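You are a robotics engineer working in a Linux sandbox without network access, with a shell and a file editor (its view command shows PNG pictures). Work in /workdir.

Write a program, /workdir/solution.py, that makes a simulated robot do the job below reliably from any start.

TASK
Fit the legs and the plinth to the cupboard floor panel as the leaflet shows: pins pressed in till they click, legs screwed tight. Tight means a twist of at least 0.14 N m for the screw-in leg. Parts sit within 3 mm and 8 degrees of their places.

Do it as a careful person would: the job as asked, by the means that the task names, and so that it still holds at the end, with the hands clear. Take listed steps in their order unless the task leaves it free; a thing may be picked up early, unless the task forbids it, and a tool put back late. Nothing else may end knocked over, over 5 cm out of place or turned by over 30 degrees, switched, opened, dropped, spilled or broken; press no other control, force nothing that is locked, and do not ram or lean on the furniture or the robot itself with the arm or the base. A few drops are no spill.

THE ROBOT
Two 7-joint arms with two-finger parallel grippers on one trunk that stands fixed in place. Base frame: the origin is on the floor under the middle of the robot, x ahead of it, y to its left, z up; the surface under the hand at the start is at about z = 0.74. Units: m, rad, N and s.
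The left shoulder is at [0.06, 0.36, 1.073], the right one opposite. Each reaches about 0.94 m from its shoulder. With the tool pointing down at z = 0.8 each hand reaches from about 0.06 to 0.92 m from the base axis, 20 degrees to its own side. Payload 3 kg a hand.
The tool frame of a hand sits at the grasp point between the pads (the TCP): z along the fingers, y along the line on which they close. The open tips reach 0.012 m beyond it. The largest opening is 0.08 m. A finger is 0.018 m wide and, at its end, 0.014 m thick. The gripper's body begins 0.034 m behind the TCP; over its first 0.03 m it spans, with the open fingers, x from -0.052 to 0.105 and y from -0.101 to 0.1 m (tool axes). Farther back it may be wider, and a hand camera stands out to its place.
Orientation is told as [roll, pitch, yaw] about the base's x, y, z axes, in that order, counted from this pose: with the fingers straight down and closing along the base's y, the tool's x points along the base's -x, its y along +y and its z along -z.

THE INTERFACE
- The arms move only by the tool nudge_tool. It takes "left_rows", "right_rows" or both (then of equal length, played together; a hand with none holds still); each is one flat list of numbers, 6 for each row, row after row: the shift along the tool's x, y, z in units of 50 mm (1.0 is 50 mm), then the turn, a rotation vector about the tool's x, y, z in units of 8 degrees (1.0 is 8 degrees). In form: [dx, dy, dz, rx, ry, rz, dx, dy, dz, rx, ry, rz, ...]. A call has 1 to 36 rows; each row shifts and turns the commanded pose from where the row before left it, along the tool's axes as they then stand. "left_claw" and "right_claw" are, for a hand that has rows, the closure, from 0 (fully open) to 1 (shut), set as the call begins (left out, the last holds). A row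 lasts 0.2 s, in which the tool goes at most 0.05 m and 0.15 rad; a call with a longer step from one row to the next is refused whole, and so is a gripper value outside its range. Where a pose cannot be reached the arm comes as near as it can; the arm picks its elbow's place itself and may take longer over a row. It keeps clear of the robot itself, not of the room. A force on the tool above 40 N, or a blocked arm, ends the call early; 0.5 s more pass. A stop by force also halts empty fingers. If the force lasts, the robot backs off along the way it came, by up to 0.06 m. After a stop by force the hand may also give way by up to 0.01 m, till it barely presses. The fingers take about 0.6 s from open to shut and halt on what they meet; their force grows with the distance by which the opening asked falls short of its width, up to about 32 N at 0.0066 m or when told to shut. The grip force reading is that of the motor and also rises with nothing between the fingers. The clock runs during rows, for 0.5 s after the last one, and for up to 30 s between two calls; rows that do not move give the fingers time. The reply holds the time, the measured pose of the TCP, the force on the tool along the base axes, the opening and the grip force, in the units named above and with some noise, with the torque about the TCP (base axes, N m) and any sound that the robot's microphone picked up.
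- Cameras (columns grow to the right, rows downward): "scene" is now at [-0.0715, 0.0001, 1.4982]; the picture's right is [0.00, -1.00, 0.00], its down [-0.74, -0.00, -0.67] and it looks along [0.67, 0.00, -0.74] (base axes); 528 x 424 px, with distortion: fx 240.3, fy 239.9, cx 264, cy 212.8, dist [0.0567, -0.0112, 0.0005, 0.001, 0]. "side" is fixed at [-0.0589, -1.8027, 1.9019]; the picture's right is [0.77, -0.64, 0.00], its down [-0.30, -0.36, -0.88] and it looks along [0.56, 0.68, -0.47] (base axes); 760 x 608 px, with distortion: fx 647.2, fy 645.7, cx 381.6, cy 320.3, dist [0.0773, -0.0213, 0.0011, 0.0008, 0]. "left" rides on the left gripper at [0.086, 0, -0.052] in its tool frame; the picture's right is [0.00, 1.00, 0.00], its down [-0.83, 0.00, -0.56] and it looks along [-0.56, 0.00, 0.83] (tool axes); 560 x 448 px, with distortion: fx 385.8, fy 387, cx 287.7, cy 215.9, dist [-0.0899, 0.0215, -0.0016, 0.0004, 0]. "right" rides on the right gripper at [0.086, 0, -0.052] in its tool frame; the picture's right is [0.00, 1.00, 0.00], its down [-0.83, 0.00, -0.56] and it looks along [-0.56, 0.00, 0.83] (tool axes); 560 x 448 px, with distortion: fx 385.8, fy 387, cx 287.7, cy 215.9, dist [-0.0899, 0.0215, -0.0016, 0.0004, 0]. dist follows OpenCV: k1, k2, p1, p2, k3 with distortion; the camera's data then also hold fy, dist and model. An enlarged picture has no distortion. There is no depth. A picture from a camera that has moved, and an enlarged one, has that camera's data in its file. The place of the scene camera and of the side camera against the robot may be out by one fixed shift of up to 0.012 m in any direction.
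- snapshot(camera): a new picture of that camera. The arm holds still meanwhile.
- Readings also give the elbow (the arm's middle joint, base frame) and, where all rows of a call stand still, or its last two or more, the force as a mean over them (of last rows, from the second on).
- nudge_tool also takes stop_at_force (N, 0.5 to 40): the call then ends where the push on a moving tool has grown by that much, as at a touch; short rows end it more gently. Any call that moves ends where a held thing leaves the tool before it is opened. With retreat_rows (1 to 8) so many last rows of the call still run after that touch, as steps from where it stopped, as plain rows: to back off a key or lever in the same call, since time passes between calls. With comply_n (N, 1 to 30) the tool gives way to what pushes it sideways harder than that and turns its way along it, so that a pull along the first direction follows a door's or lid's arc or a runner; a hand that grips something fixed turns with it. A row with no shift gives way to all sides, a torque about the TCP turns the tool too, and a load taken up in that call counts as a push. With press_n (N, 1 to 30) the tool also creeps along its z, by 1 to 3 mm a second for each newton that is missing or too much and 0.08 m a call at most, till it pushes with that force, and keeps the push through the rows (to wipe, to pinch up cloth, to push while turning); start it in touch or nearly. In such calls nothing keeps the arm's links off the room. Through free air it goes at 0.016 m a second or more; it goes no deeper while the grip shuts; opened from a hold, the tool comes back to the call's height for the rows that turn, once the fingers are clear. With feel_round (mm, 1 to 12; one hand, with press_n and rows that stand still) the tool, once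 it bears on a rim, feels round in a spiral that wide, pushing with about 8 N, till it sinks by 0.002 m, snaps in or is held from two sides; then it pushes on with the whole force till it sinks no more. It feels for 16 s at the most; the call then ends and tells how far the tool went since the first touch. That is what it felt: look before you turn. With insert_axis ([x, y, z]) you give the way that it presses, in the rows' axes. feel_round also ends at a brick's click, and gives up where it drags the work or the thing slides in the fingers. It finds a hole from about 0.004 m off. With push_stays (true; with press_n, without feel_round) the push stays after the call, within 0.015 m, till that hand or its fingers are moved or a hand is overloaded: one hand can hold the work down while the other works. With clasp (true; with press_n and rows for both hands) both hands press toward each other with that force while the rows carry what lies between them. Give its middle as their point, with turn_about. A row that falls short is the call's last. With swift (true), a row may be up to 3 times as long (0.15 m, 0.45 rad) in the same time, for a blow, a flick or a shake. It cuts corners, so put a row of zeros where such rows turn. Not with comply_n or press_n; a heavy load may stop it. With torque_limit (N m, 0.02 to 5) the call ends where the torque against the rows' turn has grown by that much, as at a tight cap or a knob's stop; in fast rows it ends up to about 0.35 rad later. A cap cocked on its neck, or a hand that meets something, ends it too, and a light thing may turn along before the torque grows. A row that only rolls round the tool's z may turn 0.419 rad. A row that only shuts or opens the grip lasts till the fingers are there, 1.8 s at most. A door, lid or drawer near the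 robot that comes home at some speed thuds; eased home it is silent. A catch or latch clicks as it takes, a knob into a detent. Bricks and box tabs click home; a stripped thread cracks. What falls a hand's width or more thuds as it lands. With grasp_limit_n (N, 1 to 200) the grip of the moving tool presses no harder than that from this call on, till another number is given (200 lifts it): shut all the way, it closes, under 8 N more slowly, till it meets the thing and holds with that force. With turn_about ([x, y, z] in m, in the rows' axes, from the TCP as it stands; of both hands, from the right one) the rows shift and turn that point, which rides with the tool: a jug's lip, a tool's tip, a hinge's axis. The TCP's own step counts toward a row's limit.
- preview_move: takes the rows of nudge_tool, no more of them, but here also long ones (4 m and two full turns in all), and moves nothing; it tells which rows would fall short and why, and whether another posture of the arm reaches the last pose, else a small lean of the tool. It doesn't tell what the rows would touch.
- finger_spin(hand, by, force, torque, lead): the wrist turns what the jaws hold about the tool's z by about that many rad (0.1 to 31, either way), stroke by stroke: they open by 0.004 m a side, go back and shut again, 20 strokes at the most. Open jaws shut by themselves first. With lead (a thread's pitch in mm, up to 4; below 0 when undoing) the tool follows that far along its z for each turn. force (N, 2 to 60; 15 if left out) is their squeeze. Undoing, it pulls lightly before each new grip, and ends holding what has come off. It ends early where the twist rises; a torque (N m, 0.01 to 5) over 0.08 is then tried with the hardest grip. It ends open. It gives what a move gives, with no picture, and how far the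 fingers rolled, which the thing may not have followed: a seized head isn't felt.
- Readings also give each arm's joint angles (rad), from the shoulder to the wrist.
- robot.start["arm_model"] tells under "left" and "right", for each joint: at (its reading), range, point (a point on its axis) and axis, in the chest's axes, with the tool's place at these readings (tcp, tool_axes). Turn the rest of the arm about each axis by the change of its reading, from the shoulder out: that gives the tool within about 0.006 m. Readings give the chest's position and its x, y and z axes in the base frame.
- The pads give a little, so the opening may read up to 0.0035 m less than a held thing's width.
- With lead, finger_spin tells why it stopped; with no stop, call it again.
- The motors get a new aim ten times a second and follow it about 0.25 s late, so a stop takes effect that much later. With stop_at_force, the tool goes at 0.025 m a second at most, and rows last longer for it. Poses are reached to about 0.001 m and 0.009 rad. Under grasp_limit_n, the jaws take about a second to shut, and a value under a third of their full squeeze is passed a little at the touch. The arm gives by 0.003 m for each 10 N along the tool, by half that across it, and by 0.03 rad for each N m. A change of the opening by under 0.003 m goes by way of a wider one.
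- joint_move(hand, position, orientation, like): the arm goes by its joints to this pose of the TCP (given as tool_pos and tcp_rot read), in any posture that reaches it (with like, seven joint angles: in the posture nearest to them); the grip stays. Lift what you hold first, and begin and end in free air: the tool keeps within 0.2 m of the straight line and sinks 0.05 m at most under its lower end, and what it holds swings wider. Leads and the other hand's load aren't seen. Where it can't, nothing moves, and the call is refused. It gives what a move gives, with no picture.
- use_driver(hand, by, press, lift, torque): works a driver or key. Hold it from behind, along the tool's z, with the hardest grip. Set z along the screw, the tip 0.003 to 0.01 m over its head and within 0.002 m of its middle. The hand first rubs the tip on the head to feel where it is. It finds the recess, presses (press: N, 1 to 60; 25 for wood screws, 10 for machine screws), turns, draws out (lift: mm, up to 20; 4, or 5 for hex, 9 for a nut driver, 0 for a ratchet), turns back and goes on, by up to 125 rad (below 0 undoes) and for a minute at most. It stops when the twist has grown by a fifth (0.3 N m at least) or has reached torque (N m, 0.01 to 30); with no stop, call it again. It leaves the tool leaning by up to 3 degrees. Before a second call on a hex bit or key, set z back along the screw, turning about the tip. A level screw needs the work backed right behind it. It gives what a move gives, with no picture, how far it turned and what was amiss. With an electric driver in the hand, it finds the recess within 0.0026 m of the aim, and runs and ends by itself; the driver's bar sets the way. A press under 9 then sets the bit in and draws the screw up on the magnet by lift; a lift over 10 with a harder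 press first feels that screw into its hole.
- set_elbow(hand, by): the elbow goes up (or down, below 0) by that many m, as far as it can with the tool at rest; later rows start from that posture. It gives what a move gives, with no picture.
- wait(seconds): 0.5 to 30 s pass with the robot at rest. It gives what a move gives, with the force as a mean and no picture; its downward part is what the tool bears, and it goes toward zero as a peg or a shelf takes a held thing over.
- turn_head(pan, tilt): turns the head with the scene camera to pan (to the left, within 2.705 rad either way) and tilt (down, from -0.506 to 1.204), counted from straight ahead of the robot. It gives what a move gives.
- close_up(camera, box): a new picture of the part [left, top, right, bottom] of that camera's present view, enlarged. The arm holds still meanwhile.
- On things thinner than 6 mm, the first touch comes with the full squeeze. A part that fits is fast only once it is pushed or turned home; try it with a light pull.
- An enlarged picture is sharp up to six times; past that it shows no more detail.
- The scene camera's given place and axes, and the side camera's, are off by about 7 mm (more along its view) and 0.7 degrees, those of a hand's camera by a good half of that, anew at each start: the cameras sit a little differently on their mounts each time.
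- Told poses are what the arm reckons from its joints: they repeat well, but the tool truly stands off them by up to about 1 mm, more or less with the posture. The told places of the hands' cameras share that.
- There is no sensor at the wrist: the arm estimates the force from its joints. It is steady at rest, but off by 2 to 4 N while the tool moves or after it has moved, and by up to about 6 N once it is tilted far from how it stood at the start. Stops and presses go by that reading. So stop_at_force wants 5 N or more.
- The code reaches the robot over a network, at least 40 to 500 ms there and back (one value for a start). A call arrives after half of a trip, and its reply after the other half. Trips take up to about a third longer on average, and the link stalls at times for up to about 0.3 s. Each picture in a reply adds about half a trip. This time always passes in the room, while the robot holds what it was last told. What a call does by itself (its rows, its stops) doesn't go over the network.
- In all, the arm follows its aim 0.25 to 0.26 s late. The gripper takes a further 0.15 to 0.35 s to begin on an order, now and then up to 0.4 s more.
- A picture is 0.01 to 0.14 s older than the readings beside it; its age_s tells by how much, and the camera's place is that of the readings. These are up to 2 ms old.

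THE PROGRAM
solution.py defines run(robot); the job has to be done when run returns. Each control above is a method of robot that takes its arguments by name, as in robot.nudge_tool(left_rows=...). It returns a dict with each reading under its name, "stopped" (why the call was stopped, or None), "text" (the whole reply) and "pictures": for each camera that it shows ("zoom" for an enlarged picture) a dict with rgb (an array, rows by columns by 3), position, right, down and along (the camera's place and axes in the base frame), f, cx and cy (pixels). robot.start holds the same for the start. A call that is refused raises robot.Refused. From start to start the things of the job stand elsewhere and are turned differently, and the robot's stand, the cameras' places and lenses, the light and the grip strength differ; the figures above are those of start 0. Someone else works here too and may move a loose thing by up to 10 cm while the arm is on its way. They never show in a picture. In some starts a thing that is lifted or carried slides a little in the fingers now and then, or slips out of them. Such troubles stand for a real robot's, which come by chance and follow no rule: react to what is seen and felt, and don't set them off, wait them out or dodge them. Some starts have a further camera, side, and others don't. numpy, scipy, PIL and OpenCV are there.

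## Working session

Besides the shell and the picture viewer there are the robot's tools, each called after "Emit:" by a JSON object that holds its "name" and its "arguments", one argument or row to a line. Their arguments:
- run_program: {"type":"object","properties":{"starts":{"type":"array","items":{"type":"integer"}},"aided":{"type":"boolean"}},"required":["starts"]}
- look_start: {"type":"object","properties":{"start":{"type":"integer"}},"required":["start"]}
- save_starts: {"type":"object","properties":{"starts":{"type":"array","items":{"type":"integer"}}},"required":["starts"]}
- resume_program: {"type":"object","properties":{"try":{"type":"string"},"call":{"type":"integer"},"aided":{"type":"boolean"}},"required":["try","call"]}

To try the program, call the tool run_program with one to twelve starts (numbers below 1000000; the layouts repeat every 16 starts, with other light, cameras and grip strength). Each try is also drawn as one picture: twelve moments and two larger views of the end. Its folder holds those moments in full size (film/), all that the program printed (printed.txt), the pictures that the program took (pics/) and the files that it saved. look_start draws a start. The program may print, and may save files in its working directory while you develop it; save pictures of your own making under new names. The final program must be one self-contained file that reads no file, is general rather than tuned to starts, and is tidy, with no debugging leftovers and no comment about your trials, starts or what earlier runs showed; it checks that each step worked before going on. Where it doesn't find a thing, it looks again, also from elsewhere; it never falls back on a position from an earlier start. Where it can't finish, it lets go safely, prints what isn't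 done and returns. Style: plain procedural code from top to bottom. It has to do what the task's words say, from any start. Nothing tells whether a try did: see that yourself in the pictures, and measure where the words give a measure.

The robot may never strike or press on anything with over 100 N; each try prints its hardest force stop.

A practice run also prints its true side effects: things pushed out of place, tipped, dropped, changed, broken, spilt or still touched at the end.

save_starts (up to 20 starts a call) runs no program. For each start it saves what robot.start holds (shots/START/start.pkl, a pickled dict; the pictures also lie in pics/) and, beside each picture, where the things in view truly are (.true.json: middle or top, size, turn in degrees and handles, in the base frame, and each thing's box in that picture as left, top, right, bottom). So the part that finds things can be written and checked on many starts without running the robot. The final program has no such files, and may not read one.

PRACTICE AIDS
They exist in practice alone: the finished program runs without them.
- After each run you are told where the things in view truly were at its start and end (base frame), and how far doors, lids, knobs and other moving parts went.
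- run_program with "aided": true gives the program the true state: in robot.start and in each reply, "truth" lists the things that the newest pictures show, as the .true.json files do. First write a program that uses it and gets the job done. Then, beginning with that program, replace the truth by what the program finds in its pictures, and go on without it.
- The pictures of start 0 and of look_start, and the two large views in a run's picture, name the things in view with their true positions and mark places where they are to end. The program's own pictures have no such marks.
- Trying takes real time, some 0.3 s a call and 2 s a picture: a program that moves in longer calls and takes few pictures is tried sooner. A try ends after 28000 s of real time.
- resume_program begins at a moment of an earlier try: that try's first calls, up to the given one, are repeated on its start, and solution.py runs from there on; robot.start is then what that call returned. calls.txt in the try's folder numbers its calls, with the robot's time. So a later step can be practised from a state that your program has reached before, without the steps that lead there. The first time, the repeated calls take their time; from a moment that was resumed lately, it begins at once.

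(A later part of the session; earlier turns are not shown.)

Emit:
{"name": "run_program", "arguments": {
  "starts": [48,49,50,51,52,53,54,55,57,58,60,61]
}}

```text
start 48: the program ran to its end; ended at 1422 s after 559 calls; force stops 0; side effects: none; picture: runs/028_start48/film.png
truly, at the start (base frame, m): leg socket middle [0.475, 0.336, 0.767], turned -86.0 degrees; leg socket middle [0.448, 0.205, 0.768], turned -38.0 degrees; leg socket middle [0.583, 0.334, 0.767], turned -93.0 degrees; leg socket middle [0.657, 0.234, 0.764], turned 33.0 degrees; grey ring clip middle [0.718, 0.361, 0.747], turned -75.0 degrees; grey ring clip middle [0.778, 0.248, 0.747], turned -137.0 degrees; short oak plinth middle [0.747, 0.03, 0.789], turned -90.0 degrees; orange locking pin middle [0.713, -0.109, 0.747], turned -94.0 degrees; orange locking pin middle [0.835, 0.063, 0.754], turned 147.0 degrees; orange locking pin middle [0.465, -0.33, 0.754], turned 150.0 degrees; orange locking pin middle [0.773, -0.15, 0.754], turned 134.0 degrees; screw-in leg middle [0.439, -0.046, 0.784], turned -172.0 degrees; screw-in leg middle [0.46, -0.275, 0.789], turned -90.0 degrees; screw-in leg middle [0.435, 0.079, 0.784], turned 5.0 degrees; screw-in leg middle [0.608, -0.288, 0.784], turned 81.0 degrees; oil bottle middle [0.62, -0.403, 0.753], turned -86.0 degrees
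truly, at the end (base frame, m): leg socket middle [0.539, -0.075, 0.769], turned -89.0 degrees; leg socket middle [0.644, -0.075, 0.769], turned 88.0 degrees; leg socket middle [0.643, 0.135, 0.769], turned 90.0 degrees; leg socket middle [0.539, 0.135, 0.769], turned -89.0 degrees; grey ring clip middle [0.519, -0.076, 0.77], turned -90.0 degrees; grey ring clip middle [0.519, 0.135, 0.77], turned -90.0 degrees; short oak plinth middle [0.483, 0.029, 0.807], turned -90.0 degrees; orange locking pin middle [0.567, 0.135, 0.761], turned -21.0 degrees; orange locking pin middle [0.567, -0.075, 0.761], turned -109.0 degrees; orange locking pin middle [0.616, -0.075, 0.762], turned 103.0 degrees; screw-in leg middle [0.53, 0.135, 0.814], turned -131.0 degrees; screw-in leg middle [0.53, -0.075, 0.814], turned -108.0 degrees; screw-in leg middle [0.653, 0.135, 0.814], turned 45.0 degrees; screw-in leg middle [0.653, -0.076, 0.814], turned 92.0 degrees; repair wax middle [0.46, -0.4, 0.751], turned -82.0 degrees; peg carton middle [0.54, -0.4, 0.753], turned -95.0 degrees
Setback: the left hand got no hold of a clip

start 49: the program ran to its end; ended at 1390 s after 568 calls; force stops 0; side effects: none; picture: runs/028_start49/film.png
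truly, at the start (base frame, m): leg socket middle [0.524, 0.286, 0.767], turned -86.0 degrees; leg socket middle [0.479, 0.112, 0.765], turned -73.0 degrees; leg socket middle [0.832, 0.209, 0.762], turned 39.0 degrees; leg socket middle [0.594, 0.148, 0.769], turned -103.0 degrees; grey ring clip middle [0.855, 0.299, 0.747], turned -93.0 degrees; grey ring clip middle [0.73, 0.188, 0.747], turned -142.0 degrees; short oak plinth middle [0.797, -0.02, 0.789], turned -90.0 degrees; orange locking pin middle [0.707, -0.123, 0.759], turned -41.0 degrees; orange locking pin middle [0.837, -0.243, 0.754], turned -87.0 degrees; orange locking pin middle [0.695, -0.345, 0.754], turned -178.0 degrees; screw-in leg middle [0.459, -0.189, 0.784], turned -141.0 degrees; screw-in leg middle [0.812, -0.341, 0.784], turned 79.0 degrees; screw-in leg middle [0.681, -0.187, 0.784], turned 47.0 degrees; screw-in leg middle [0.6, -0.325, 0.789], turned -90.0 degrees; peg carton middle [0.59, -0.45, 0.753], turned -95.0 degrees; oil bottle middle [0.671, -0.453, 0.753], turned -86.0 degrees
truly, at the end (base frame, m): leg socket middle [0.693, 0.085, 0.769], turned 90.0 degrees; leg socket middle [0.59, -0.125, 0.769], turned -91.0 degrees; leg socket middle [0.693, -0.125, 0.769], turned 90.0 degrees; leg socket middle [0.589, 0.085, 0.769], turned -90.0 degrees; grey ring clip middle [0.569, 0.085, 0.77], turned -91.0 degrees; grey ring clip middle [0.568, -0.124, 0.77], turned -91.0 degrees; short oak plinth middle [0.531, -0.02, 0.807], turned -90.0 degrees; orange locking pin middle [0.617, -0.125, 0.761], turned 163.0 degrees; orange locking pin middle [0.617, 0.085, 0.762], turned 91.0 degrees; orange locking pin middle [0.666, 0.085, 0.761], turned -45.0 degrees; orange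 locking pin middle [0.666, -0.125, 0.761], turned 31.0 degrees; screw-in leg middle [0.58, -0.125, 0.814], turned -104.0 degrees; screw-in leg middle [0.703, -0.125, 0.814], turned -2.0 degrees; screw-in leg middle [0.703, 0.085, 0.814], turned 71.0 degrees; screw-in leg middle [0.58, 0.085, 0.814], turned -80.0 degrees; repair wax middle [0.51, -0.45, 0.751], turned -82.0 degrees

start 50: the program ran to its end; ended at 1239 s after 495 calls; force stops 0; side effects: none; picture: runs/028_start50/film.png
truly, at the start (base frame, m): leg socket middle [0.475, 0.336, 0.767], turned -86.0 degrees; leg socket middle [0.437, 0.131, 0.767], turned -76.0 degrees; leg socket middle [0.583, 0.334, 0.767], turned -93.0 degrees; leg socket middle [0.582, 0.249, 0.767], turned -84.0 degrees; grey ring clip middle [0.767, 0.367, 0.747], turned 165.0 degrees; grey ring clip middle [0.766, 0.27, 0.747], turned -73.0 degrees; short oak plinth middle [0.747, 0.03, 0.789], turned -90.0 degrees; orange locking pin middle [0.413, -0.124, 0.754], turned 171.0 degrees; orange locking pin middle [0.77, -0.276, 0.754], turned 70.0 degrees; orange locking pin middle [0.396, -0.377, 0.754], turned 61.0 degrees; orange locking pin middle [0.702, 0.031, 0.754], turned -176.0 degrees; screw-in leg middle [0.46, -0.188, 0.789], turned -90.0 degrees; screw-in leg middle [0.46, -0.275, 0.789], turned -90.0 degrees; screw-in leg middle [0.442, -0.053, 0.784], turned 83.0 degrees; screw-in leg middle [0.634, -0.299, 0.784], turned 167.0 degrees; repair wax middle [0.46, -0.4, 0.751], turned -82.0 degrees
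truly, at the end (base frame, m): leg socket middle [0.539, -0.075, 0.769], turned -89.0 degrees; leg socket middle [0.643, -0.075, 0.769], turned 90.0 degrees; leg socket middle [0.643, 0.135, 0.769], turned 91.0 degrees; leg socket middle [0.54, 0.135, 0.769], turned -91.0 degrees; grey ring clip middle [0.519, 0.135, 0.77], turned -90.0 degrees; grey ring clip middle [0.519, -0.076, 0.77], turned -89.0 degrees; short oak plinth middle [0.481, 0.029, 0.807], turned -90.0 degrees; orange locking pin middle [0.616, -0.075, 0.761], turned 102.0 degrees; orange locking pin middle [0.567, -0.075, 0.762], turned -149.0 degrees; orange locking pin middle [0.567, 0.135, 0.762], turned -6.0 degrees; screw-in leg middle [0.653, -0.075, 0.814], turned -77.0 degrees; screw-in leg middle [0.53, 0.135, 0.814], turned -131.0 degrees; screw-in leg middle [0.653, 0.135, 0.814], turned 125.0 degrees; screw-in leg middle [0.53, -0.075, 0.814], turned 176.0 degrees; repair wax middle [0.46, -0.4, 0.751], turned -82.0 degrees; peg carton middle [0.54, -0.4, 0.753], turned -95.0 degrees

start 51: the program ran to its end; ended at 1760 s after 644 calls; force stops 0; side effects: none; picture: runs/028_start51/film.png
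truly, at the start (base frame, m): leg socket middle [0.524, 0.286, 0.767], turned -86.0 degrees; leg socket middle [0.524, 0.197, 0.767], turned -95.0 degrees; leg socket middle [0.632, 0.285, 0.767], turned -93.0 degrees; leg socket middle [0.632, 0.199, 0.767], turned -84.0 degrees; grey ring clip middle [0.761, 0.229, 0.747], turned 131.0 degrees; grey ring clip middle [0.864, 0.205, 0.747], turned 180.0 degrees; short oak plinth middle [0.797, -0.02, 0.789], turned -90.0 degrees; orange locking pin middle [0.516, -0.32, 0.759], turned -9.0 degrees; orange locking pin middle [0.733, -0.196, 0.754], turned 71.0 degrees; orange locking pin middle [0.47, -0.1, 0.754], turned 24.0 degrees; screw-in leg middle [0.487, -0.159, 0.784], turned -171.0 degrees; screw-in leg middle [0.469, -0.038, 0.784], turned -107.0 degrees; screw-in leg middle [0.48, 0.065, 0.784], turned 50.0 degrees; screw-in leg middle [0.746, -0.341, 0.784], turned 99.0 degrees; yellow cross screwdriver middle [0.656, 0.675, 0.833], turned -90.0 degrees; peg carton middle [0.59, -0.45, 0.753], turned -95.0 degrees
truly, at the end (base frame, m): leg socket middle [0.693, 0.085, 0.769], turned 90.0 degrees; leg socket middle [0.589, 0.085, 0.769], turned -91.0 degrees; leg socket middle [0.694, -0.125, 0.769], turned 91.0 degrees; leg socket middle [0.59, -0.125, 0.769], turned -91.0 degrees; grey ring clip middle [0.569, 0.085, 0.77], turned -90.0 degrees; grey ring clip middle [0.569, -0.125, 0.77], turned -91.0 degrees; short oak plinth middle [0.532, -0.019, 0.807], turned -90.0 degrees; orange locking pin middle [0.666, -0.125, 0.762], turned -85.0 degrees; orange locking pin middle [0.666, 0.085, 0.762], turned 145.0 degrees; orange locking pin middle [0.617, -0.125, 0.762], turned 160.0 degrees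; orange locking pin middle [0.617, 0.085, 0.762], turned 137.0 degrees; screw-in leg middle [0.703, -0.125, 0.814], turned -157.0 degrees; screw-in leg middle [0.58, -0.125, 0.814], turned -80.0 degrees; screw-in leg middle [0.703, 0.085, 0.814], turned 96.0 degrees; screw-in leg middle [0.58, 0.085, 0.814], turned -153.0 degrees; repair wax middle [0.51, -0.45, 0.751], turned -82.0 degrees
Setback: a leg isn't where it was

start 52: the program ran to its end; ended at 1473 s after 533 calls; force stops 0; side effects: none; picture: runs/028_start52/film.png
truly, at the start (base frame, m): leg socket middle [0.404, 0.201, 0.763], turned -162.0 degrees; leg socket middle [0.531, 0.108, 0.769], turned -47.0 degrees; leg socket middle [0.664, 0.158, 0.764], turned 65.0 degrees; leg socket middle [0.43, -0.048, 0.764], turned -142.0 degrees; grey ring clip middle [0.791, 0.16, 0.747], turned 57.0 degrees; grey ring clip middle [0.803, 0.28, 0.747], turned 104.0 degrees; short oak plinth middle [0.747, -0.07, 0.789], turned -90.0 degrees; orange locking pin middle [0.439, -0.435, 0.754], turned 107.0 degrees; orange locking pin middle [0.695, -0.244, 0.747], turned 175.0 degrees; orange locking pin middle [0.402, -0.265, 0.754], turned -9.0 degrees; screw-in leg middle [0.432, -0.181, 0.784], turned -56.0 degrees; screw-in leg middle [0.46, -0.375, 0.789], turned -90.0 degrees; screw-in leg middle [0.55, -0.288, 0.789], turned -90.0 degrees; screw-in leg middle [0.605, -0.37, 0.784], turned -51.0 degrees; peg carton middle [0.54, -0.5, 0.753], turned -95.0 degrees; repair wax middle [0.46, -0.5, 0.751], turned -82.0 degrees
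truly, at the end (base frame, m): leg socket middle [0.539, 0.035, 0.769], turned -89.0 degrees; leg socket middle [0.643, 0.035, 0.769], turned 90.0 degrees; leg socket middle [0.54, -0.175, 0.769], turned -90.0 degrees; leg socket middle [0.643, -0.175, 0.769], turned 90.0 degrees; grey ring clip middle [0.518, 0.034, 0.77], turned -90.0 degrees; grey ring clip middle [0.519, -0.175, 0.77], turned -91.0 degrees; short oak plinth middle [0.481, -0.07, 0.807], turned -90.0 degrees; orange locking pin middle [0.616, -0.175, 0.762], turned 177.0 degrees; orange locking pin middle [0.567, -0.175, 0.761], turned 21.0 degrees; orange locking pin middle [0.567, 0.035, 0.761], turned -127.0 degrees; screw-in leg middle [0.53, 0.035, 0.814], turned -37.0 degrees; screw-in leg middle [0.53, -0.175, 0.814], turned 39.0 degrees; screw-in leg middle [0.653, -0.175, 0.814], turned -82.0 degrees; screw-in leg middle [0.653, 0.035, 0.814], turned -41.0 degrees; repair wax middle [0.46, -0.5, 0.751], turned -82.0 degrees; peg carton middle [0.54, -0.5, 0.753], turned -95.0 degrees
Setback: a socket isn't where it was

start 53: the program ran to its end; ended at 1460 s after 543 calls; force stops 0; side effects: none; picture: runs/028_start53/film.png
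truly, at the start (base frame, m): leg socket middle [0.454, 0.366, 0.761], turned -8.0 degrees; leg socket middle [0.525, 0.247, 0.767], turned -95.0 degrees; leg socket middle [0.48, 0.144, 0.762], turned 49.0 degrees; leg socket middle [0.481, 0.04, 0.765], turned -47.0 degrees; grey ring clip middle [0.811, 0.36, 0.747], turned -80.0 degrees; grey ring clip middle [0.736, 0.256, 0.747], turned 17.0 degrees; short oak plinth middle [0.86, 0.051, 0.789], turned 100.0 degrees; orange locking pin middle [0.746, -0.272, 0.754], turned -120.0 degrees; orange locking pin middle [0.771, -0.075, 0.754], turned 132.0 degrees; orange locking pin middle [0.654, -0.162, 0.754], turned -146.0 degrees; orange locking pin middle [0.835, -0.175, 0.747], turned -81.0 degrees; screw-in leg middle [0.57, -0.123, 0.781], turned -151.0 degrees; screw-in leg middle [0.51, -0.275, 0.789], turned -90.0 degrees; screw-in leg middle [0.477, -0.079, 0.784], turned -97.0 degrees; screw-in leg middle [0.656, -0.286, 0.784], turned 52.0 degrees; oil bottle middle [0.67, -0.403, 0.753], turned -86.0 degrees
truly, at the end (base frame, m): leg socket middle [0.589, 0.135, 0.769], turned -89.0 degrees; leg socket middle [0.694, 0.135, 0.769], turned 91.0 degrees; leg socket middle [0.59, -0.075, 0.769], turned -92.0 degrees; leg socket middle [0.693, -0.075, 0.769], turned 89.0 degrees; grey ring clip middle [0.569, 0.134, 0.77], turned -89.0 degrees; grey ring clip middle [0.569, -0.075, 0.77], turned -89.0 degrees; short oak plinth middle [0.533, 0.03, 0.807], turned -90.0 degrees; orange locking pin middle [0.666, -0.075, 0.761], turned -169.0 degrees; orange locking pin middle [0.617, -0.075, 0.761], turned -46.0 degrees; orange locking pin middle [0.617, 0.135, 0.761], turned -16.0 degrees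; orange locking pin middle [0.666, 0.135, 0.761], turned 62.0 degrees; screw-in leg middle [0.703, 0.135, 0.814], turned -138.0 degrees; screw-in leg middle [0.58, -0.075, 0.814], turned -80.0 degrees; screw-in leg middle [0.58, 0.135, 0.814], turned -57.0 degrees; screw-in leg middle [0.703, -0.075, 0.814], turned 57.0 degrees; repair wax middle [0.51, -0.4, 0.751], turned -82.0 degrees

start 54: the program ran to its end; ended at 1520 s after 569 calls; force stops 0; side effects: none; picture: runs/028_start54/film.png
truly, at the start (base frame, m): leg socket middle [0.475, 0.436, 0.767], turned -86.0 degrees; leg socket middle [0.43, 0.257, 0.761], turned 156.0 degrees; leg socket middle [0.58, 0.492, 0.762], turned -10.0 degrees; leg socket middle [0.638, 0.301, 0.769], turned 36.0 degrees; grey ring clip middle [0.698, 0.452, 0.747], turned -76.0 degrees; grey ring clip middle [0.784, 0.362, 0.747], turned -158.0 degrees; short oak plinth middle [0.747, 0.13, 0.789], turned -90.0 degrees; orange locking pin middle [0.611, -0.082, 0.754], turned -133.0 degrees; orange locking pin middle [0.744, -0.052, 0.754], turned 24.0 degrees; screw-in leg middle [0.545, -0.017, 0.776], turned 29.0 degrees; screw-in leg middle [0.609, -0.21, 0.784], turned 83.0 degrees; screw-in leg middle [0.736, -0.205, 0.784], turned 14.0 degrees; screw-in leg middle [0.417, 0.051, 0.784], turned 157.0 degrees; repair wax middle [0.46, -0.3, 0.751], turned -82.0 degrees; peg carton middle [0.54, -0.3, 0.753], turned -95.0 degrees; oil bottle middle [0.62, -0.303, 0.753], turned -86.0 degrees
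truly, at the end (base frame, m): leg socket middle [0.54, 0.235, 0.769], turned -89.0 degrees; leg socket middle [0.644, 0.025, 0.769], turned 91.0 degrees; leg socket middle [0.539, 0.025, 0.769], turned -89.0 degrees; leg socket middle [0.643, 0.235, 0.769], turned 88.0 degrees; grey ring clip middle [0.518, 0.024, 0.77], turned -88.0 degrees; grey ring clip middle [0.518, 0.234, 0.77], turned -88.0 degrees; short oak plinth middle [0.48, 0.13, 0.807], turned -90.0 degrees; orange locking pin middle [0.616, 0.025, 0.762], turned -168.0 degrees; orange locking pin middle [0.567, 0.025, 0.761], turned 94.0 degrees; screw-in leg middle [0.53, 0.234, 0.814], turned -129.0 degrees; screw-in leg middle [0.53, 0.025, 0.814], turned 122.0 degrees; screw-in leg middle [0.653, 0.025, 0.814], turned 28.0 degrees; screw-in leg middle [0.653, 0.235, 0.814], turned -159.0 degrees; spares box right front ear middle [0.484, -0.451, 0.741], turned to -0.0 degrees (shut 90.0, open 0.0); repair wax middle [0.46, -0.3, 0.751], turned -82.0 degrees; spares box right side middle [0.484, -0.553, 0.741], turned to 0.0 degrees (shut 90.0, open 0.0)
truly, parts that move: spares box right front ear turns from 90 (shut) to 0 (open) degrees: -0 at the start, -0 to -0 on the way, -0 at the end; spares box right side turns from 90 (shut) to 0 (open) degrees: 0 at the start, 0 to 0 on the way, 0 at the end
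Setback: the left hand doesn't see the leg that it is to take
Setback: a leg isn't where it was

start 55: the program ran to its end; ended at 1420 s after 523 calls; force stops 0; side effects: none; picture: runs/028_start55/film.png
truly, at the start (base frame, m): leg socket middle [0.646, 0.079, 0.769], turned 129.0 degrees; leg socket middle [0.424, 0.089, 0.761], turned 88.0 degrees; leg socket middle [0.578, 0.36, 0.761], turned 10.0 degrees; leg socket middle [0.582, 0.199, 0.767], turned -84.0 degrees; grey ring clip middle [0.696, 0.219, 0.747], turned -55.0 degrees; grey ring clip middle [0.803, 0.228, 0.747], turned -68.0 degrees; short oak plinth middle [0.747, -0.02, 0.789], turned -90.0 degrees; orange locking pin middle [0.815, -0.072, 0.754], turned 157.0 degrees; orange locking pin middle [0.589, -0.378, 0.754], turned -8.0 degrees; orange locking pin middle [0.478, -0.381, 0.754], turned 37.0 degrees; orange locking pin middle [0.644, -0.372, 0.754], turned 165.0 degrees; screw-in leg middle [0.46, -0.238, 0.789], turned -90.0 degrees; screw-in leg middle [0.46, -0.325, 0.789], turned -90.0 degrees; screw-in leg middle [0.55, -0.238, 0.789], turned -90.0 degrees; screw-in leg middle [0.395, -0.133, 0.784], turned 153.0 degrees; repair wax middle [0.46, -0.45, 0.751], turned -82.0 degrees
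truly, at the end (base frame, m): leg socket middle [0.644, 0.085, 0.769], turned 89.0 degrees; leg socket middle [0.644, -0.125, 0.769], turned 89.0 degrees; leg socket middle [0.539, -0.125, 0.769], turned -91.0 degrees; leg socket middle [0.54, 0.085, 0.769], turned -89.0 degrees; grey ring clip middle [0.518, -0.125, 0.77], turned -91.0 degrees; grey ring clip middle [0.519, 0.084, 0.77], turned -90.0 degrees; short oak plinth middle [0.481, -0.02, 0.807], turned -90.0 degrees; orange locking pin middle [0.567, -0.125, 0.762], turned -15.0 degrees; orange locking pin middle [0.616, 0.085, 0.762], turned -132.0 degrees; orange locking pin middle [0.567, 0.085, 0.762], turned -74.0 degrees; orange locking pin middle [0.616, -0.125, 0.762], turned 58.0 degrees; screw-in leg middle [0.653, -0.125, 0.814], turned -81.0 degrees; screw-in leg middle [0.53, -0.125, 0.814], turned -84.0 degrees; screw-in leg middle [0.653, 0.084, 0.814], turned -54.0 degrees; screw-in leg middle [0.53, 0.085, 0.814], turned -67.0 degrees; repair wax middle [0.46, -0.45, 0.751], turned -82.0 degrees

start 57: the program ran to its end; ended at 1533 s after 569 calls; force stops 0; side effects: none; picture: runs/028_start57/film.png
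truly, at the start (base frame, m): leg socket middle [0.524, 0.436, 0.767], turned -86.0 degrees; leg socket middle [0.524, 0.347, 0.767], turned -95.0 degrees; leg socket middle [0.632, 0.435, 0.767], turned -93.0 degrees; leg socket middle [0.755, 0.445, 0.762], turned 81.0 degrees; grey ring clip middle [0.761, 0.359, 0.747], turned 61.0 degrees; grey ring clip middle [0.862, 0.262, 0.747], turned 16.0 degrees; short oak plinth middle [0.797, 0.13, 0.789], turned -90.0 degrees; orange locking pin middle [0.463, 0.081, 0.754], turned -118.0 degrees; orange locking pin middle [0.68, -0.055, 0.754], turned -7.0 degrees; orange locking pin middle [0.808, -0.086, 0.754], turned 73.0 degrees; orange locking pin middle [0.445, -0.136, 0.754], turned 33.0 degrees; screw-in leg middle [0.51, -0.088, 0.789], turned -90.0 degrees; screw-in leg middle [0.755, -0.205, 0.784], turned 106.0 degrees; screw-in leg middle [0.551, -0.02, 0.776], turned 48.0 degrees; screw-in leg middle [0.491, -0.017, 0.784], turned -3.0 degrees; repair wax middle [0.51, -0.3, 0.751], turned -82.0 degrees
truly, at the end (base frame, m): leg socket middle [0.693, 0.235, 0.769], turned 91.0 degrees; leg socket middle [0.693, 0.025, 0.769], turned 88.0 degrees; leg socket middle [0.59, 0.235, 0.769], turned -90.0 degrees; leg socket middle [0.59, 0.025, 0.769], turned -91.0 degrees; grey ring clip middle [0.569, 0.235, 0.77], turned -91.0 degrees; grey ring clip middle [0.569, 0.025, 0.77], turned -91.0 degrees; short oak plinth middle [0.532, 0.13, 0.807], turned -90.0 degrees; orange locking pin middle [0.666, 0.025, 0.761], turned 48.0 degrees; orange locking pin middle [0.617, 0.025, 0.761], turned 59.0 degrees; screw-in leg middle [0.703, 0.235, 0.814], turned -54.0 degrees; screw-in leg middle [0.58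, 0.025, 0.814], turned 118.0 degrees; screw-in leg middle [0.703, 0.025, 0.814], turned 96.0 degrees; screw-in leg middle [0.58, 0.235, 0.814], turned -145.0 degrees; repair wax middle [0.51, -0.3, 0.751], turned -82.0 degrees; spares box right front ear middle [0.534, -0.451, 0.741], turned to -0.0 degrees (shut 90.0, open 0.0); spares box right side middle [0.534, -0.553, 0.741], turned to 0.0 degrees (shut 90.0, open 0.0)
truly, parts that move: spares box right front ear turns from 90 (shut) to 0 (open) degrees: -0 at the start, -0 to -0 on the way, -0 at the end; spares box right side turns from 90 (shut) to 0 (open) degrees: 0 at the start, 0 to 0 on the way, 0 at the end
Setback: a clip has slipped out of the left hand

start 58: the program ran to its end; ended at 1388 s after 561 calls; force stops 0; side effects: none; picture: runs/028_start58/film.png
truly, at the start (base frame, m): leg socket middle [0.469, 0.146, 0.767], turned -8.0 degrees; leg socket middle [0.467, -0.041, 0.762], turned -13.0 degrees; leg socket middle [0.633, 0.284, 0.767], turned -93.0 degrees; leg socket middle [0.578, 0.139, 0.769], turned 100.0 degrees; grey ring clip middle [0.767, 0.27, 0.747], turned 104.0 degrees; grey ring clip middle [0.798, 0.195, 0.747], turned 93.0 degrees; short oak plinth middle [0.797, -0.02, 0.789], turned -90.0 degrees; orange locking pin middle [0.619, -0.384, 0.754], turned -121.0 degrees; orange locking pin middle [0.746, -0.366, 0.754], turned 142.0 degrees; orange locking pin middle [0.896, -0.089, 0.754], turned 97.0 degrees; orange locking pin middle [0.825, -0.237, 0.754], turned -159.0 degrees; screw-in leg middle [0.511, -0.189, 0.784], turned -134.0 degrees; screw-in leg middle [0.674, -0.335, 0.784], turned -175.0 degrees; screw-in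 leg middle [0.6, -0.238, 0.789], turned -90.0 degrees; screw-in leg middle [0.697, -0.189, 0.784], turned 97.0 degrees; repair wax middle [0.51, -0.45, 0.751], turned -82.0 degrees
truly, at the end (base frame, m): leg socket middle [0.589, -0.125, 0.769], turned -90.0 degrees; leg socket middle [0.693, -0.125, 0.769], turned 90.0 degrees; leg socket middle [0.693, 0.085, 0.769], turned 90.0 degrees; leg socket middle [0.589, 0.085, 0.769], turned -90.0 degrees; grey ring clip middle [0.569, -0.125, 0.77], turned -91.0 degrees; grey ring clip middle [0.57, 0.085, 0.77], turned -89.0 degrees; short oak plinth middle [0.532, -0.021, 0.807], turned -90.0 degrees; orange locking pin middle [0.617, -0.125, 0.761], turned -15.0 degrees; orange locking pin middle [0.666, 0.085, 0.761], turned 122.0 degrees; orange locking pin middle [0.617, 0.085, 0.761], turned 35.0 degrees; orange locking pin middle [0.666, -0.125, 0.761], turned -131.0 degrees; screw-in leg middle [0.58, -0.125, 0.814], turned -88.0 degrees; screw-in leg middle [0.58, 0.085, 0.814], turned -165.0 degrees; screw-in leg middle [0.703, 0.085, 0.814], turned -83.0 degrees; screw-in leg middle [0.703, -0.125, 0.814], turned -13.0 degrees; repair wax middle [0.51, -0.45, 0.751], turned -82.0 degrees
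Setback: something has been moved

start 60: the program ran to its end; ended at 1434 s after 613 calls; force stops 0; side effects: none; picture: runs/028_start60/film.png
truly, at the start (base frame, m): leg socket middle [0.575, 0.336, 0.767], turned -86.0 degrees; leg socket middle [0.575, 0.247, 0.767], turned -95.0 degrees; leg socket middle [0.683, 0.334, 0.767], turned -93.0 degrees; leg socket middle [0.803, 0.331, 0.762], turned 98.0 degrees; grey ring clip middle [0.929, 0.232, 0.747], turned -118.0 degrees; grey ring clip middle [0.789, 0.257, 0.747], turned 87.0 degrees; short oak plinth middle [0.847, 0.03, 0.789], turned -90.0 degrees; orange locking pin middle [0.487, -0.123, 0.754], turned 114.0 degrees; orange locking pin middle [0.542, 0.034, 0.754], turned 24.0 degrees; orange locking pin middle [0.593, -0.144, 0.747], turned -12.0 degrees; orange locking pin middle [0.851, -0.231, 0.754], turned -41.0 degrees; screw-in leg middle [0.56, -0.188, 0.789], turned -90.0 degrees; screw-in leg middle [0.56, -0.275, 0.789], turned -90.0 degrees; screw-in leg middle [0.65, -0.188, 0.789], turned -90.0 degrees; screw-in leg middle [0.65, -0.275, 0.789], turned -90.0 degrees; repair wax middle [0.56, -0.4, 0.751], turned -82.0 degrees
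truly, at the end (base frame, m): leg socket middle [0.743, 0.135, 0.769], turned 88.0 degrees; leg socket middle [0.744, -0.075, 0.769], turned 91.0 degrees; leg socket middle [0.64, 0.135, 0.769], turned -89.0 degrees; leg socket middle [0.639, -0.075, 0.769], turned -91.0 degrees; grey ring clip middle [0.619, -0.075, 0.77], turned -92.0 degrees; grey ring clip middle [0.618, 0.135, 0.77], turned -89.0 degrees; short oak plinth middle [0.581, 0.03, 0.807], turned -90.0 degrees; orange locking pin middle [0.716, -0.075, 0.761], turned 116.0 degrees; orange locking pin middle [0.716, 0.135, 0.761], turned 27.0 degrees; orange locking pin middle [0.667, 0.135, 0.761], turned -57.0 degrees; orange locking pin middle [0.667, -0.075, 0.761], turned -162.0 degrees; screw-in leg middle [0.63, -0.075, 0.814], turned -24.0 degrees; screw-in leg middle [0.63, 0.135, 0.814], turned -79.0 degrees; screw-in leg middle [0.753, -0.075, 0.814], turned -20.0 degrees; screw-in leg middle [0.753, 0.134, 0.814], turned -22.0 degrees; repair wax middle [0.56, -0.4, 0.751], turned -82.0 degrees
Setback: a clip isn't where it was

start 61: the program ran to its end; ended at 1431 s after 537 calls; force stops 0; side effects: none; picture: runs/028_start61/film.png
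truly, at the start (base frame, m): leg socket middle [0.4, 0.254, 0.761], turned 179.0 degrees; leg socket middle [0.446, 0.092, 0.765], turned -48.0 degrees; leg socket middle [0.699, 0.204, 0.762], turned -48.0 degrees; leg socket middle [0.648, 0.027, 0.769], turned 147.0 degrees; grey ring clip middle [0.846, 0.031, 0.747], turned -164.0 degrees; grey ring clip middle [0.831, 0.171, 0.747], turned 7.0 degrees; short oak plinth middle [0.747, -0.07, 0.789], turned -90.0 degrees; orange locking pin middle [0.711, -0.076, 0.747], turned -80.0 degrees; orange locking pin middle [0.403, -0.225, 0.754], turned -90.0 degrees; orange locking pin middle [0.66, -0.232, 0.754], turned -68.0 degrees; screw-in leg middle [0.424, -0.165, 0.784], turned -30.0 degrees; screw-in leg middle [0.46, -0.375, 0.789], turned -90.0 degrees; screw-in leg middle [0.537, -0.242, 0.784], turned 45.0 degrees; screw-in leg middle [0.692, -0.394, 0.784], turned 156.0 degrees; repair wax middle [0.46, -0.5, 0.751], turned -82.0 degrees; peg carton middle [0.54, -0.5, 0.753], turned -95.0 degrees
truly, at the end (base frame, m): leg socket middle [0.539, -0.175, 0.769], turned -92.0 degrees; leg socket middle [0.643, -0.175, 0.769], turned 89.0 degrees; leg socket middle [0.539, 0.035, 0.769], turned -91.0 degrees; leg socket middle [0.643, 0.035, 0.769], turned 90.0 degrees; grey ring clip middle [0.518, -0.174, 0.77], turned -90.0 degrees; grey ring clip middle [0.518, 0.035, 0.77], turned -91.0 degrees; short oak plinth middle [0.48, -0.07, 0.807], turned -90.0 degrees; orange locking pin middle [0.567, -0.175, 0.761], turned -109.0 degrees; orange locking pin middle [0.567, 0.035, 0.762], turned -155.0 degrees; orange locking pin middle [0.616, -0.175, 0.761], turned -120.0 degrees; screw-in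 leg middle [0.653, 0.035, 0.814], turned 121.0 degrees; screw-in leg middle [0.53, 0.035, 0.814], turned 79.0 degrees; screw-in leg middle [0.53, -0.175, 0.814], turned 77.0 degrees; screw-in leg middle [0.653, -0.175, 0.814], turned 167.0 degrees; repair wax middle [0.46, -0.5, 0.751], turned -82.0 degrees; peg carton middle [0.54, -0.5, 0.753], turned -95.0 degrees
```

```bash
cd /workdir; cat dev/w/syn_c.txt | grep -v " ok " ; wc -l dev/w/syn_c.txt; for r in 027_start40 028_start48 028_start53 028_start61; do echo == $r; grep "CAL" runs/$r/log.txt | cut -c1-150; tac runs/$r/log.txt | sed '/lineup mouth/q' | tac | grep -v "^    #.* r nudge_ rows=[0-9][0-9]" | sed 's/stopped in row.*/STOP/; s/nudge_ //' | cut -c1-150 | head -24; done
```

```text
119 STUCK pin 9 b(591,129) 31s pin(-131,-347 t0)R c5 pli(154,0 t0)L c4>(-40,240) pin(220,-110 t0)L c5 | (191.5,-203.0,-10.8 t89.4 y26.6)
120 STUCK plinth 21 b(641,29) 78s leg(-76,-166 t75)R c10>(79,-340) leg(-131,-304 t0)R c5>(20,-339) pin(171,-192 t1)R c8>(40,-40) pli(154,0 t0)L c9>(-40,240) pin(245,-75 t0)R c9>(80,-220) pli(-40,240 t0)L c11>(180,80) leg(79,-340 t75)R c5H | (180.8,80.0,-17.2 t0.0 y180.0)
123 STUCK pin 10 b(591,29) 35s leg(-131,-304 t0)R c5>(20,-340) pli(154,0 t0)L c8>(-40,240) pin(244,-33 t0)L c4 | (179.3,-193.7,-10.8 t89.4 y-12.4)
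44 dev/w/syn_c.txt
== 027_start40
CAL left 0.97 [ 1.6  4.4 -0.7 -0.3  4.   2.6] (540.5,-69.5,758.7 t0.1 y0.0)
CAL right 0.94 [ 0.1 -1.4  6.3 -4.2 -5.2 -7. ] (541.9,-69.4,758.3 t0.1 y0.0)
  lineup mouth (-111.3,0.0,0.0 t0.0 y0.0) seat (-111.3,0.0,0.0 t0.0 y0.0)
    #492 1400s r rows=4 (-119.9,2.9,101.9 t0.4 y-89.9) F [ 0.9 -0.3 -5.1] o16.0 stops so far: 1, the hardest at 40 N 
    #493 1401s r rows=2 (-119.3,2.1,101.9 t0.3 y-90.4) F [ 2.3 -1.1 -4.1] o16.0 stops so far: 1, the hardest at 40 N 
    #494 1402s r rows=2 (-118.7,2.6,102.9 t0.3 y-90.4) F [ 2.5 -1.4 -4.8] o16.0 stops so far: 1, the hardest at 40 N 
    #495 1404s r rows=2 (-119.4,3.5,102.0 t0.3 y-90.4) F [ 0.8 -1.8 -5.6] o16.0 stops so far: 1, the hardest at 40 N 
    #496 1406s r rows=7 stop_at_force=7 (-118.5,3.0,88.5 t0.6 y-90.0) F [ 1.   0.4 -0.7] o16.0 stops so far: 1, the hardest at 40 N 
    #497 1408s r rows=3 press_n=14 (-118.7,3.0,88.5 t0.7 y-90.0) F [ 2.1  2.1 11.6] o16.0 stops so far: 1, the hardest at 40 N 
  held at (-110.5,0.0,-1.5 t0.2 y0.2)
    #498 1408s r rows=1 (-118.3,3.1,90.2 t0.7 y-89.9) F [ 3.   0.  -3.6] o16.0 stops so far: 1, the hardest at 40 N 
INSERT in
  refit plinth grade 0.62 (-110.2,-0.2,0.3 t0.1 y0.4) moved [ 1.1 -0.2  0.3 -0.   0.1  0.4]
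    #501 1411s r rows=2 claw=0.7 (-118.2,3.1,90.5 t0.7 y-89.9) F [ 1.8 -0.2 -0.4] o23.8 stops so far: 1, the hardest at 40 N 
    #502 1413s r rows=6 (-118.7,3.9,135.3 t0.7 y-89.9) F [ 3.4  1.5 -1.2] o23.8 stops so far: 1, the hardest at 40 N 
    #505 1416s r rows=4 (-118.5,4.2,195.5 t0.7 y-89.9) F [ 1.6  1.  -2.1] o23.8 stops so far: 1, the hardest at 40 N 
  refit plinth grade 0.71 (-110.0,0.8,0.0 t0.2 y0.0) moved [1.3 0.8 0.  0.1 0.2 0. ]
SEATED True plinth [1.3 0.8 0.  0.1 0.2 0. ]
    #507 1422s l rows=22 (-191.4,488.8,290.8 t0.3 y-179.8) F [ 1.4 -1.9 -1.6] o79.6 stops so far: 1, the hardest at 40 N 
END real 1429 cpu 134 calls 508
== 028_start48
CAL left 0.94 [ 1.2 -2.2 -8.9  0.1  1.7  0.9] (592.0,29.8,759.0 t0.1 y-0.0)
CAL right 0.96 [ 1.8 -2.2  2.2 -3.   2.1  4.2] (590.5,30.5,757.8 t0.1 y0.1)
  lineup mouth (-111.3,0.0,0.0 t0.0 y0.0) seat (-111.3,0.0,0.0 t0.0 y0.0)
    #546 1403s l rows=4 (-119.3,-0.3,102.4 t0.3 y90.0) F [-0.6  0.3 -3. ] o15.8  
    #547 1405s l rows=7 stop_at_force=7 (-119.1,-0.8,89.7 t0.2 y90.0) F [-0.1  1.   2.5] o15.8  
    #548 1406s l rows=3 press_n=14 (-119.2,-0.8,89.7 t0.3 y90.0) F [-0.2  1.7 12.2] o15.8  
  held at (-110.8,-0.2,-0.3 t0.4 y-0.0)
    #549 1407s l rows=1 (-119.3,-0.8,89.7 t0.2 y90.0) F [-0.2  0.9 -3.1] o15.8  
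INSERT in
  refit plinth grade 0.52 (-110.9,-0.4,-0.0 t0.1 y-0.1) moved [ 0.4 -0.4 -0.   0.1  0.1 -0.1]
    #552 1409s l rows=2 claw=0.7 (-118.9,-0.9,90.1 t0.2 y90.0) F [0.6 1.3 0. ] o23.8  
    #553 1411s l rows=6 (-118.6,-0.9,135.0 t0.2 y90.0) F [ 0.3  0.9 -0.3] o23.8  
    #556 1412s l rows=4 (-118.7,-0.7,194.9 t0.2 y90.0) F [-0.6  0.6 -0.6] o23.8  
  refit plinth grade 0.83 (-110.1,-0.8,0.1 t0.2 y-0.1) moved [ 1.2 -0.8  0.1  0.1  0.1 -0.1]
SEATED True plinth [ 1.2 -0.8  0.1  0.1  0.1 -0.1]
    #558 1417s l rows=16 (-242.7,388.8,292.0 t0.3 y-179.7) F [-0.2  0.2  0.2] o23.8  
END real 1901 cpu 148 calls 559
== 028_start53
CAL left 0.93 [-6.9  0.8  8.6 -4.8  0.9 -0.5] (642.2,29.5,758.9 t0.1 y-0.0)
CAL right 0.91 [-1.6 -6.  -3.1  4.4 -3.1  0.2] (641.1,29.5,757.9 t0.1 y-0.0)
  lineup mouth (-111.3,0.0,0.0 t0.0 y0.0) seat (-111.3,0.0,0.0 t0.0 y0.0)
    #530 1438s l rows=4 (-119.3,1.0,100.5 t19.6 y90.0) F [-0.8  1.2 -3.3] o15.8  
    #531 1440s l rows=7 stop_at_force=7 (-118.6,0.9,88.4 t19.7 y90.0) F [-0.5  1.  -4.1] o15.8 STOP
    #532 1442s l rows=3 press_n=14 (-119.2,1.0,88.4 t19.6 y90.1) F [ 0.2  2.2 12.3] o15.8  
  held at (-111.3,0.2,-0.2 t0.1 y-0.2)
    #533 1442s l rows=1 (-118.9,1.0,88.4 t19.6 y90.0) F [-0.5  0.8 -0.6] o15.8  
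INSERT in
  refit plinth grade 0.67 (-110.4,0.0,-0.2 t0.1 y-0.1) moved [ 0.9  0.  -0.2  0.1  0.1 -0.1]
    #536 1445s l rows=2 claw=0.7 (-118.8,1.1,87.4 t19.6 y90.0) F [-1.3  0.5 -1.2] o23.9  
    #537 1447s l rows=6 (-119.4,-14.2,129.8 t19.6 y90.0) F [-0.3  2.4 -0.8] o23.9  
    #540 1449s l rows=4 (-118.7,-14.5,190.3 t19.6 y90.0) F [ 0.   0.7 -0.1] o23.9  
  refit plinth grade 0.87 (-110.1,-0.5,-0.4 t0.1 y-0.0) moved [ 1.2 -0.5 -0.4 -0.1  0.  -0. ]
SEATED True plinth [ 1.2 -0.5 -0.4 -0.1  0.  -0. ]
    #542 1454s l rows=18 (-292.9,389.9,290.4 t0.2 y-179.8) F [-1.5  1.2  0.6] o23.9  
END real 1915 cpu 127 calls 543
== 028_start61
CAL left 0.87 [-2.4 -1.5  5.3 -7.  -4.2  1. ] (591.6,-69.8,759.4 t0.1 y0.0)
CAL right 0.86 [-0.5  0.8 -4.1  2.2 -4.  -2.4] (591.4,-69.5,758.2 t0.2 y-0.0)
  lineup mouth (-111.3,0.0,0.0 t0.0 y0.0) seat (-111.3,0.0,0.0 t0.0 y0.0)
    #522 1408s l rows=4 (-119.4,-0.4,102.4 t0.2 y89.8) F [-0.6 -0.2 -3.4] o15.8  
    #523 1409s l rows=2 (-119.4,-0.4,102.5 t0.2 y89.8) F [-0.6 -0.3 -3.5] o15.8  
    #524 1410s l rows=2 (-119.3,-0.4,102.0 t0.5 y89.9) F [-1.  -0.2 -3.5] o15.8  
    #525 1412s l rows=7 stop_at_force=7 (-119.1,-0.9,89.6 t0.5 y89.9) F [-0.3 -0.8 -3.9] o15.8 STOP
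    #526 1413s l rows=3 press_n=14 (-119.3,-0.9,89.5 t0.3 y89.9) F [-2.5 -0.7 11.5] o15.8  
  held at (-111.0,-0.6,0.0 t0.2 y0.0)
    #527 1414s l rows=1 (-119.1,-0.9,89.6 t0.4 y89.9) F [-0.3 -0.2 -0.4] o15.8  
INSERT in
  refit plinth grade 0.68 (-111.6,-0.0,-0.0 t0.1 y-0.1) moved [-0.3 -0.  -0.   0.1  0.1 -0.1]
    #530 1417s l rows=2 claw=0.7 (-119.4,-0.8,89.7 t0.5 y89.8) F [-0.6 -1.4 -0.1] o23.8  
    #531 1419s l rows=6 (-119.0,-0.2,133.9 t0.5 y89.8) F [-0.6 -0.8 -0.7] o23.8  
    #534 1421s l rows=4 (-119.4,-0.6,193.0 t0.5 y89.8) F [-0.3  0.4 -1.1] o23.8  
  refit plinth grade 0.78 (-112.3,0.3,0.1 t0.2 y-0.1) moved [-1.   0.3  0.1  0.2 -0.2 -0.1]
SEATED True plinth [-1.   0.3  0.1  0.2 -0.2 -0.1]
    #536 1425s l rows=16 (-242.9,488.8,292.2 t0.4 y-179.7) F [ 0.  -1.5  0.7] o23.8  
END real 1872 cpu 138 calls 537
```

```bash
cd /workdir; ls; ls src dev | head -80; wc -l src/*.py; cat build.sh; cat dev/w/syn_c.txt | tail -30; ps aux | grep python | head
```

```text
build.sh
dev
pics
runs
shots
solution.py
src
start0
v
dev:
base0.py
cal0.py
cal15.pkl
cals.pkl
cals2.pkl
common.py
dbg2.py
dbg_plan.py
ed.py
lay.py
lg.sh
ls_things.py
m_col.py
m_hand.py
m_leaf.py
m_plinth.py
m_plinth2.py
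m_racks.py
m_stands.py
meas.py
meas2.py
mont.py
ortho.py
ov.sh
plinths.pkl
resume.txt
seen.py
sh.py
showlog.py
showsurvey.py
src_023
src_027
st_ins.py
st_pin.py
survey.py
survey2.py
t_arm.py
t_cal.py
t_cal2.py
t_col.py
t_det.py
t_far.py
t_ik.py
t_lay.py
t_mask.py
t_next.py
t_pinfit.py
t_pins.py
t_plan.py
t_refit.py
t_search.py
t_syn.py
t_views.py
t_x.py
t_y.py
t_z.py
trace.py
truths.pkl
w
x1.py
x2.py
x3.py
x_base.py
y1.py
y_base.py
z1.py

src:
a_head.py
b_shape.py
c_arm.py
d_edge.py
e_parts.py
f_view.py
g_find.py
h_room.py
i_move.py
j_survey.py
k_plan.py
    87 src/a_head.py
   137 src/b_shape.py
   146 src/c_arm.py
   103 src/d_edge.py
   100 src/e_parts.py
    74 src/f_view.py
   266 src/g_find.py
    65 src/h_room.py
   189 src/i_move.py
   116 src/j_survey.py
   358 src/k_plan.py
   425 src/l_hand.py
  2066 total
#!/bin/sh
cd /workdir; if [ "$1" = final ]; then cat src/*.py > solution.py; else cat src/*.py dev/trace.py > solution.py; fi; python -m pyflakes solution.py 2>/dev/null; python -c "import ast;ast.parse(open('solution.py').read())"; wc -l solution.py
115 ok 18 b(641,-20) 52s 
116 ok 20 b(640,-20) 59s 
117 ok 18 b(592,29) 38s 
118 ok 21 b(591,129) 49s 
119 STUCK pin 9 b(591,129) 31s pin(-131,-347 t0)R c5 pli(154,0 t0)L c4>(-40,240) pin(220,-110 t0)L c5 | (191.5,-203.0,-10.8 t89.4 y26.6)
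120 STUCK plinth 21 b(641,29) 78s leg(-76,-166 t75)R c10>(79,-340) leg(-131,-304 t0)R c5>(20,-339) pin(171,-192 t1)R c8>(40,-40) pli(154,0 t0)L c9>(-40,240) pin(245,-75 t0)R c9>(80,-220) pli(-40,240 t0)L c11>(180,80) leg(79,-340 t75)R c5H | (180.8,80.0,-17.2 t0.0 y180.0)
121 ok 17 b(591,-70) 41s 
122 ok 19 b(591,-69) 44s 
123 STUCK pin 10 b(591,29) 35s leg(-131,-304 t0)R c5>(20,-340) pli(154,0 t0)L c8>(-40,240) pin(244,-33 t0)L c4 | (179.3,-193.7,-10.8 t89.4 y-12.4)
124 ok 17 b(592,30) 41s 
125 ok 19 b(590,-21) 47s 
126 ok 19 b(591,-70) 49s 
127 ok 16 b(540,-69) 34s 
128 ok 19 b(591,129) 44s 
129 ok 15 b(540,-69) 32s 
130 ok 17 b(591,129) 42s 
131 ok 18 b(590,-21) 57s 
132 ok 19 b(591,-69) 52s 
133 ok 17 b(540,-69) 31s 
134 ok 18 b(692,29) 34s 
135 ok 18 b(590,-21) 30s 
136 ok 18 b(590,-19) 30s 
137 ok 19 b(590,-21) 39s 
138 ok 20 b(641,-20) 48s 
139 ok 16 b(590,-21) 35s 
140 ok 18 b(641,-20) 44s 
141 ok 18 b(591,129) 48s 
142 ok 18 b(591,29) 62s 
143 ok 21 b(592,30) 74s 
144 ok 18 b(641,29) 44s 
agent    12677  0.0  0.0   4320  2656 ?        S    05:51   0:00 grep python
```

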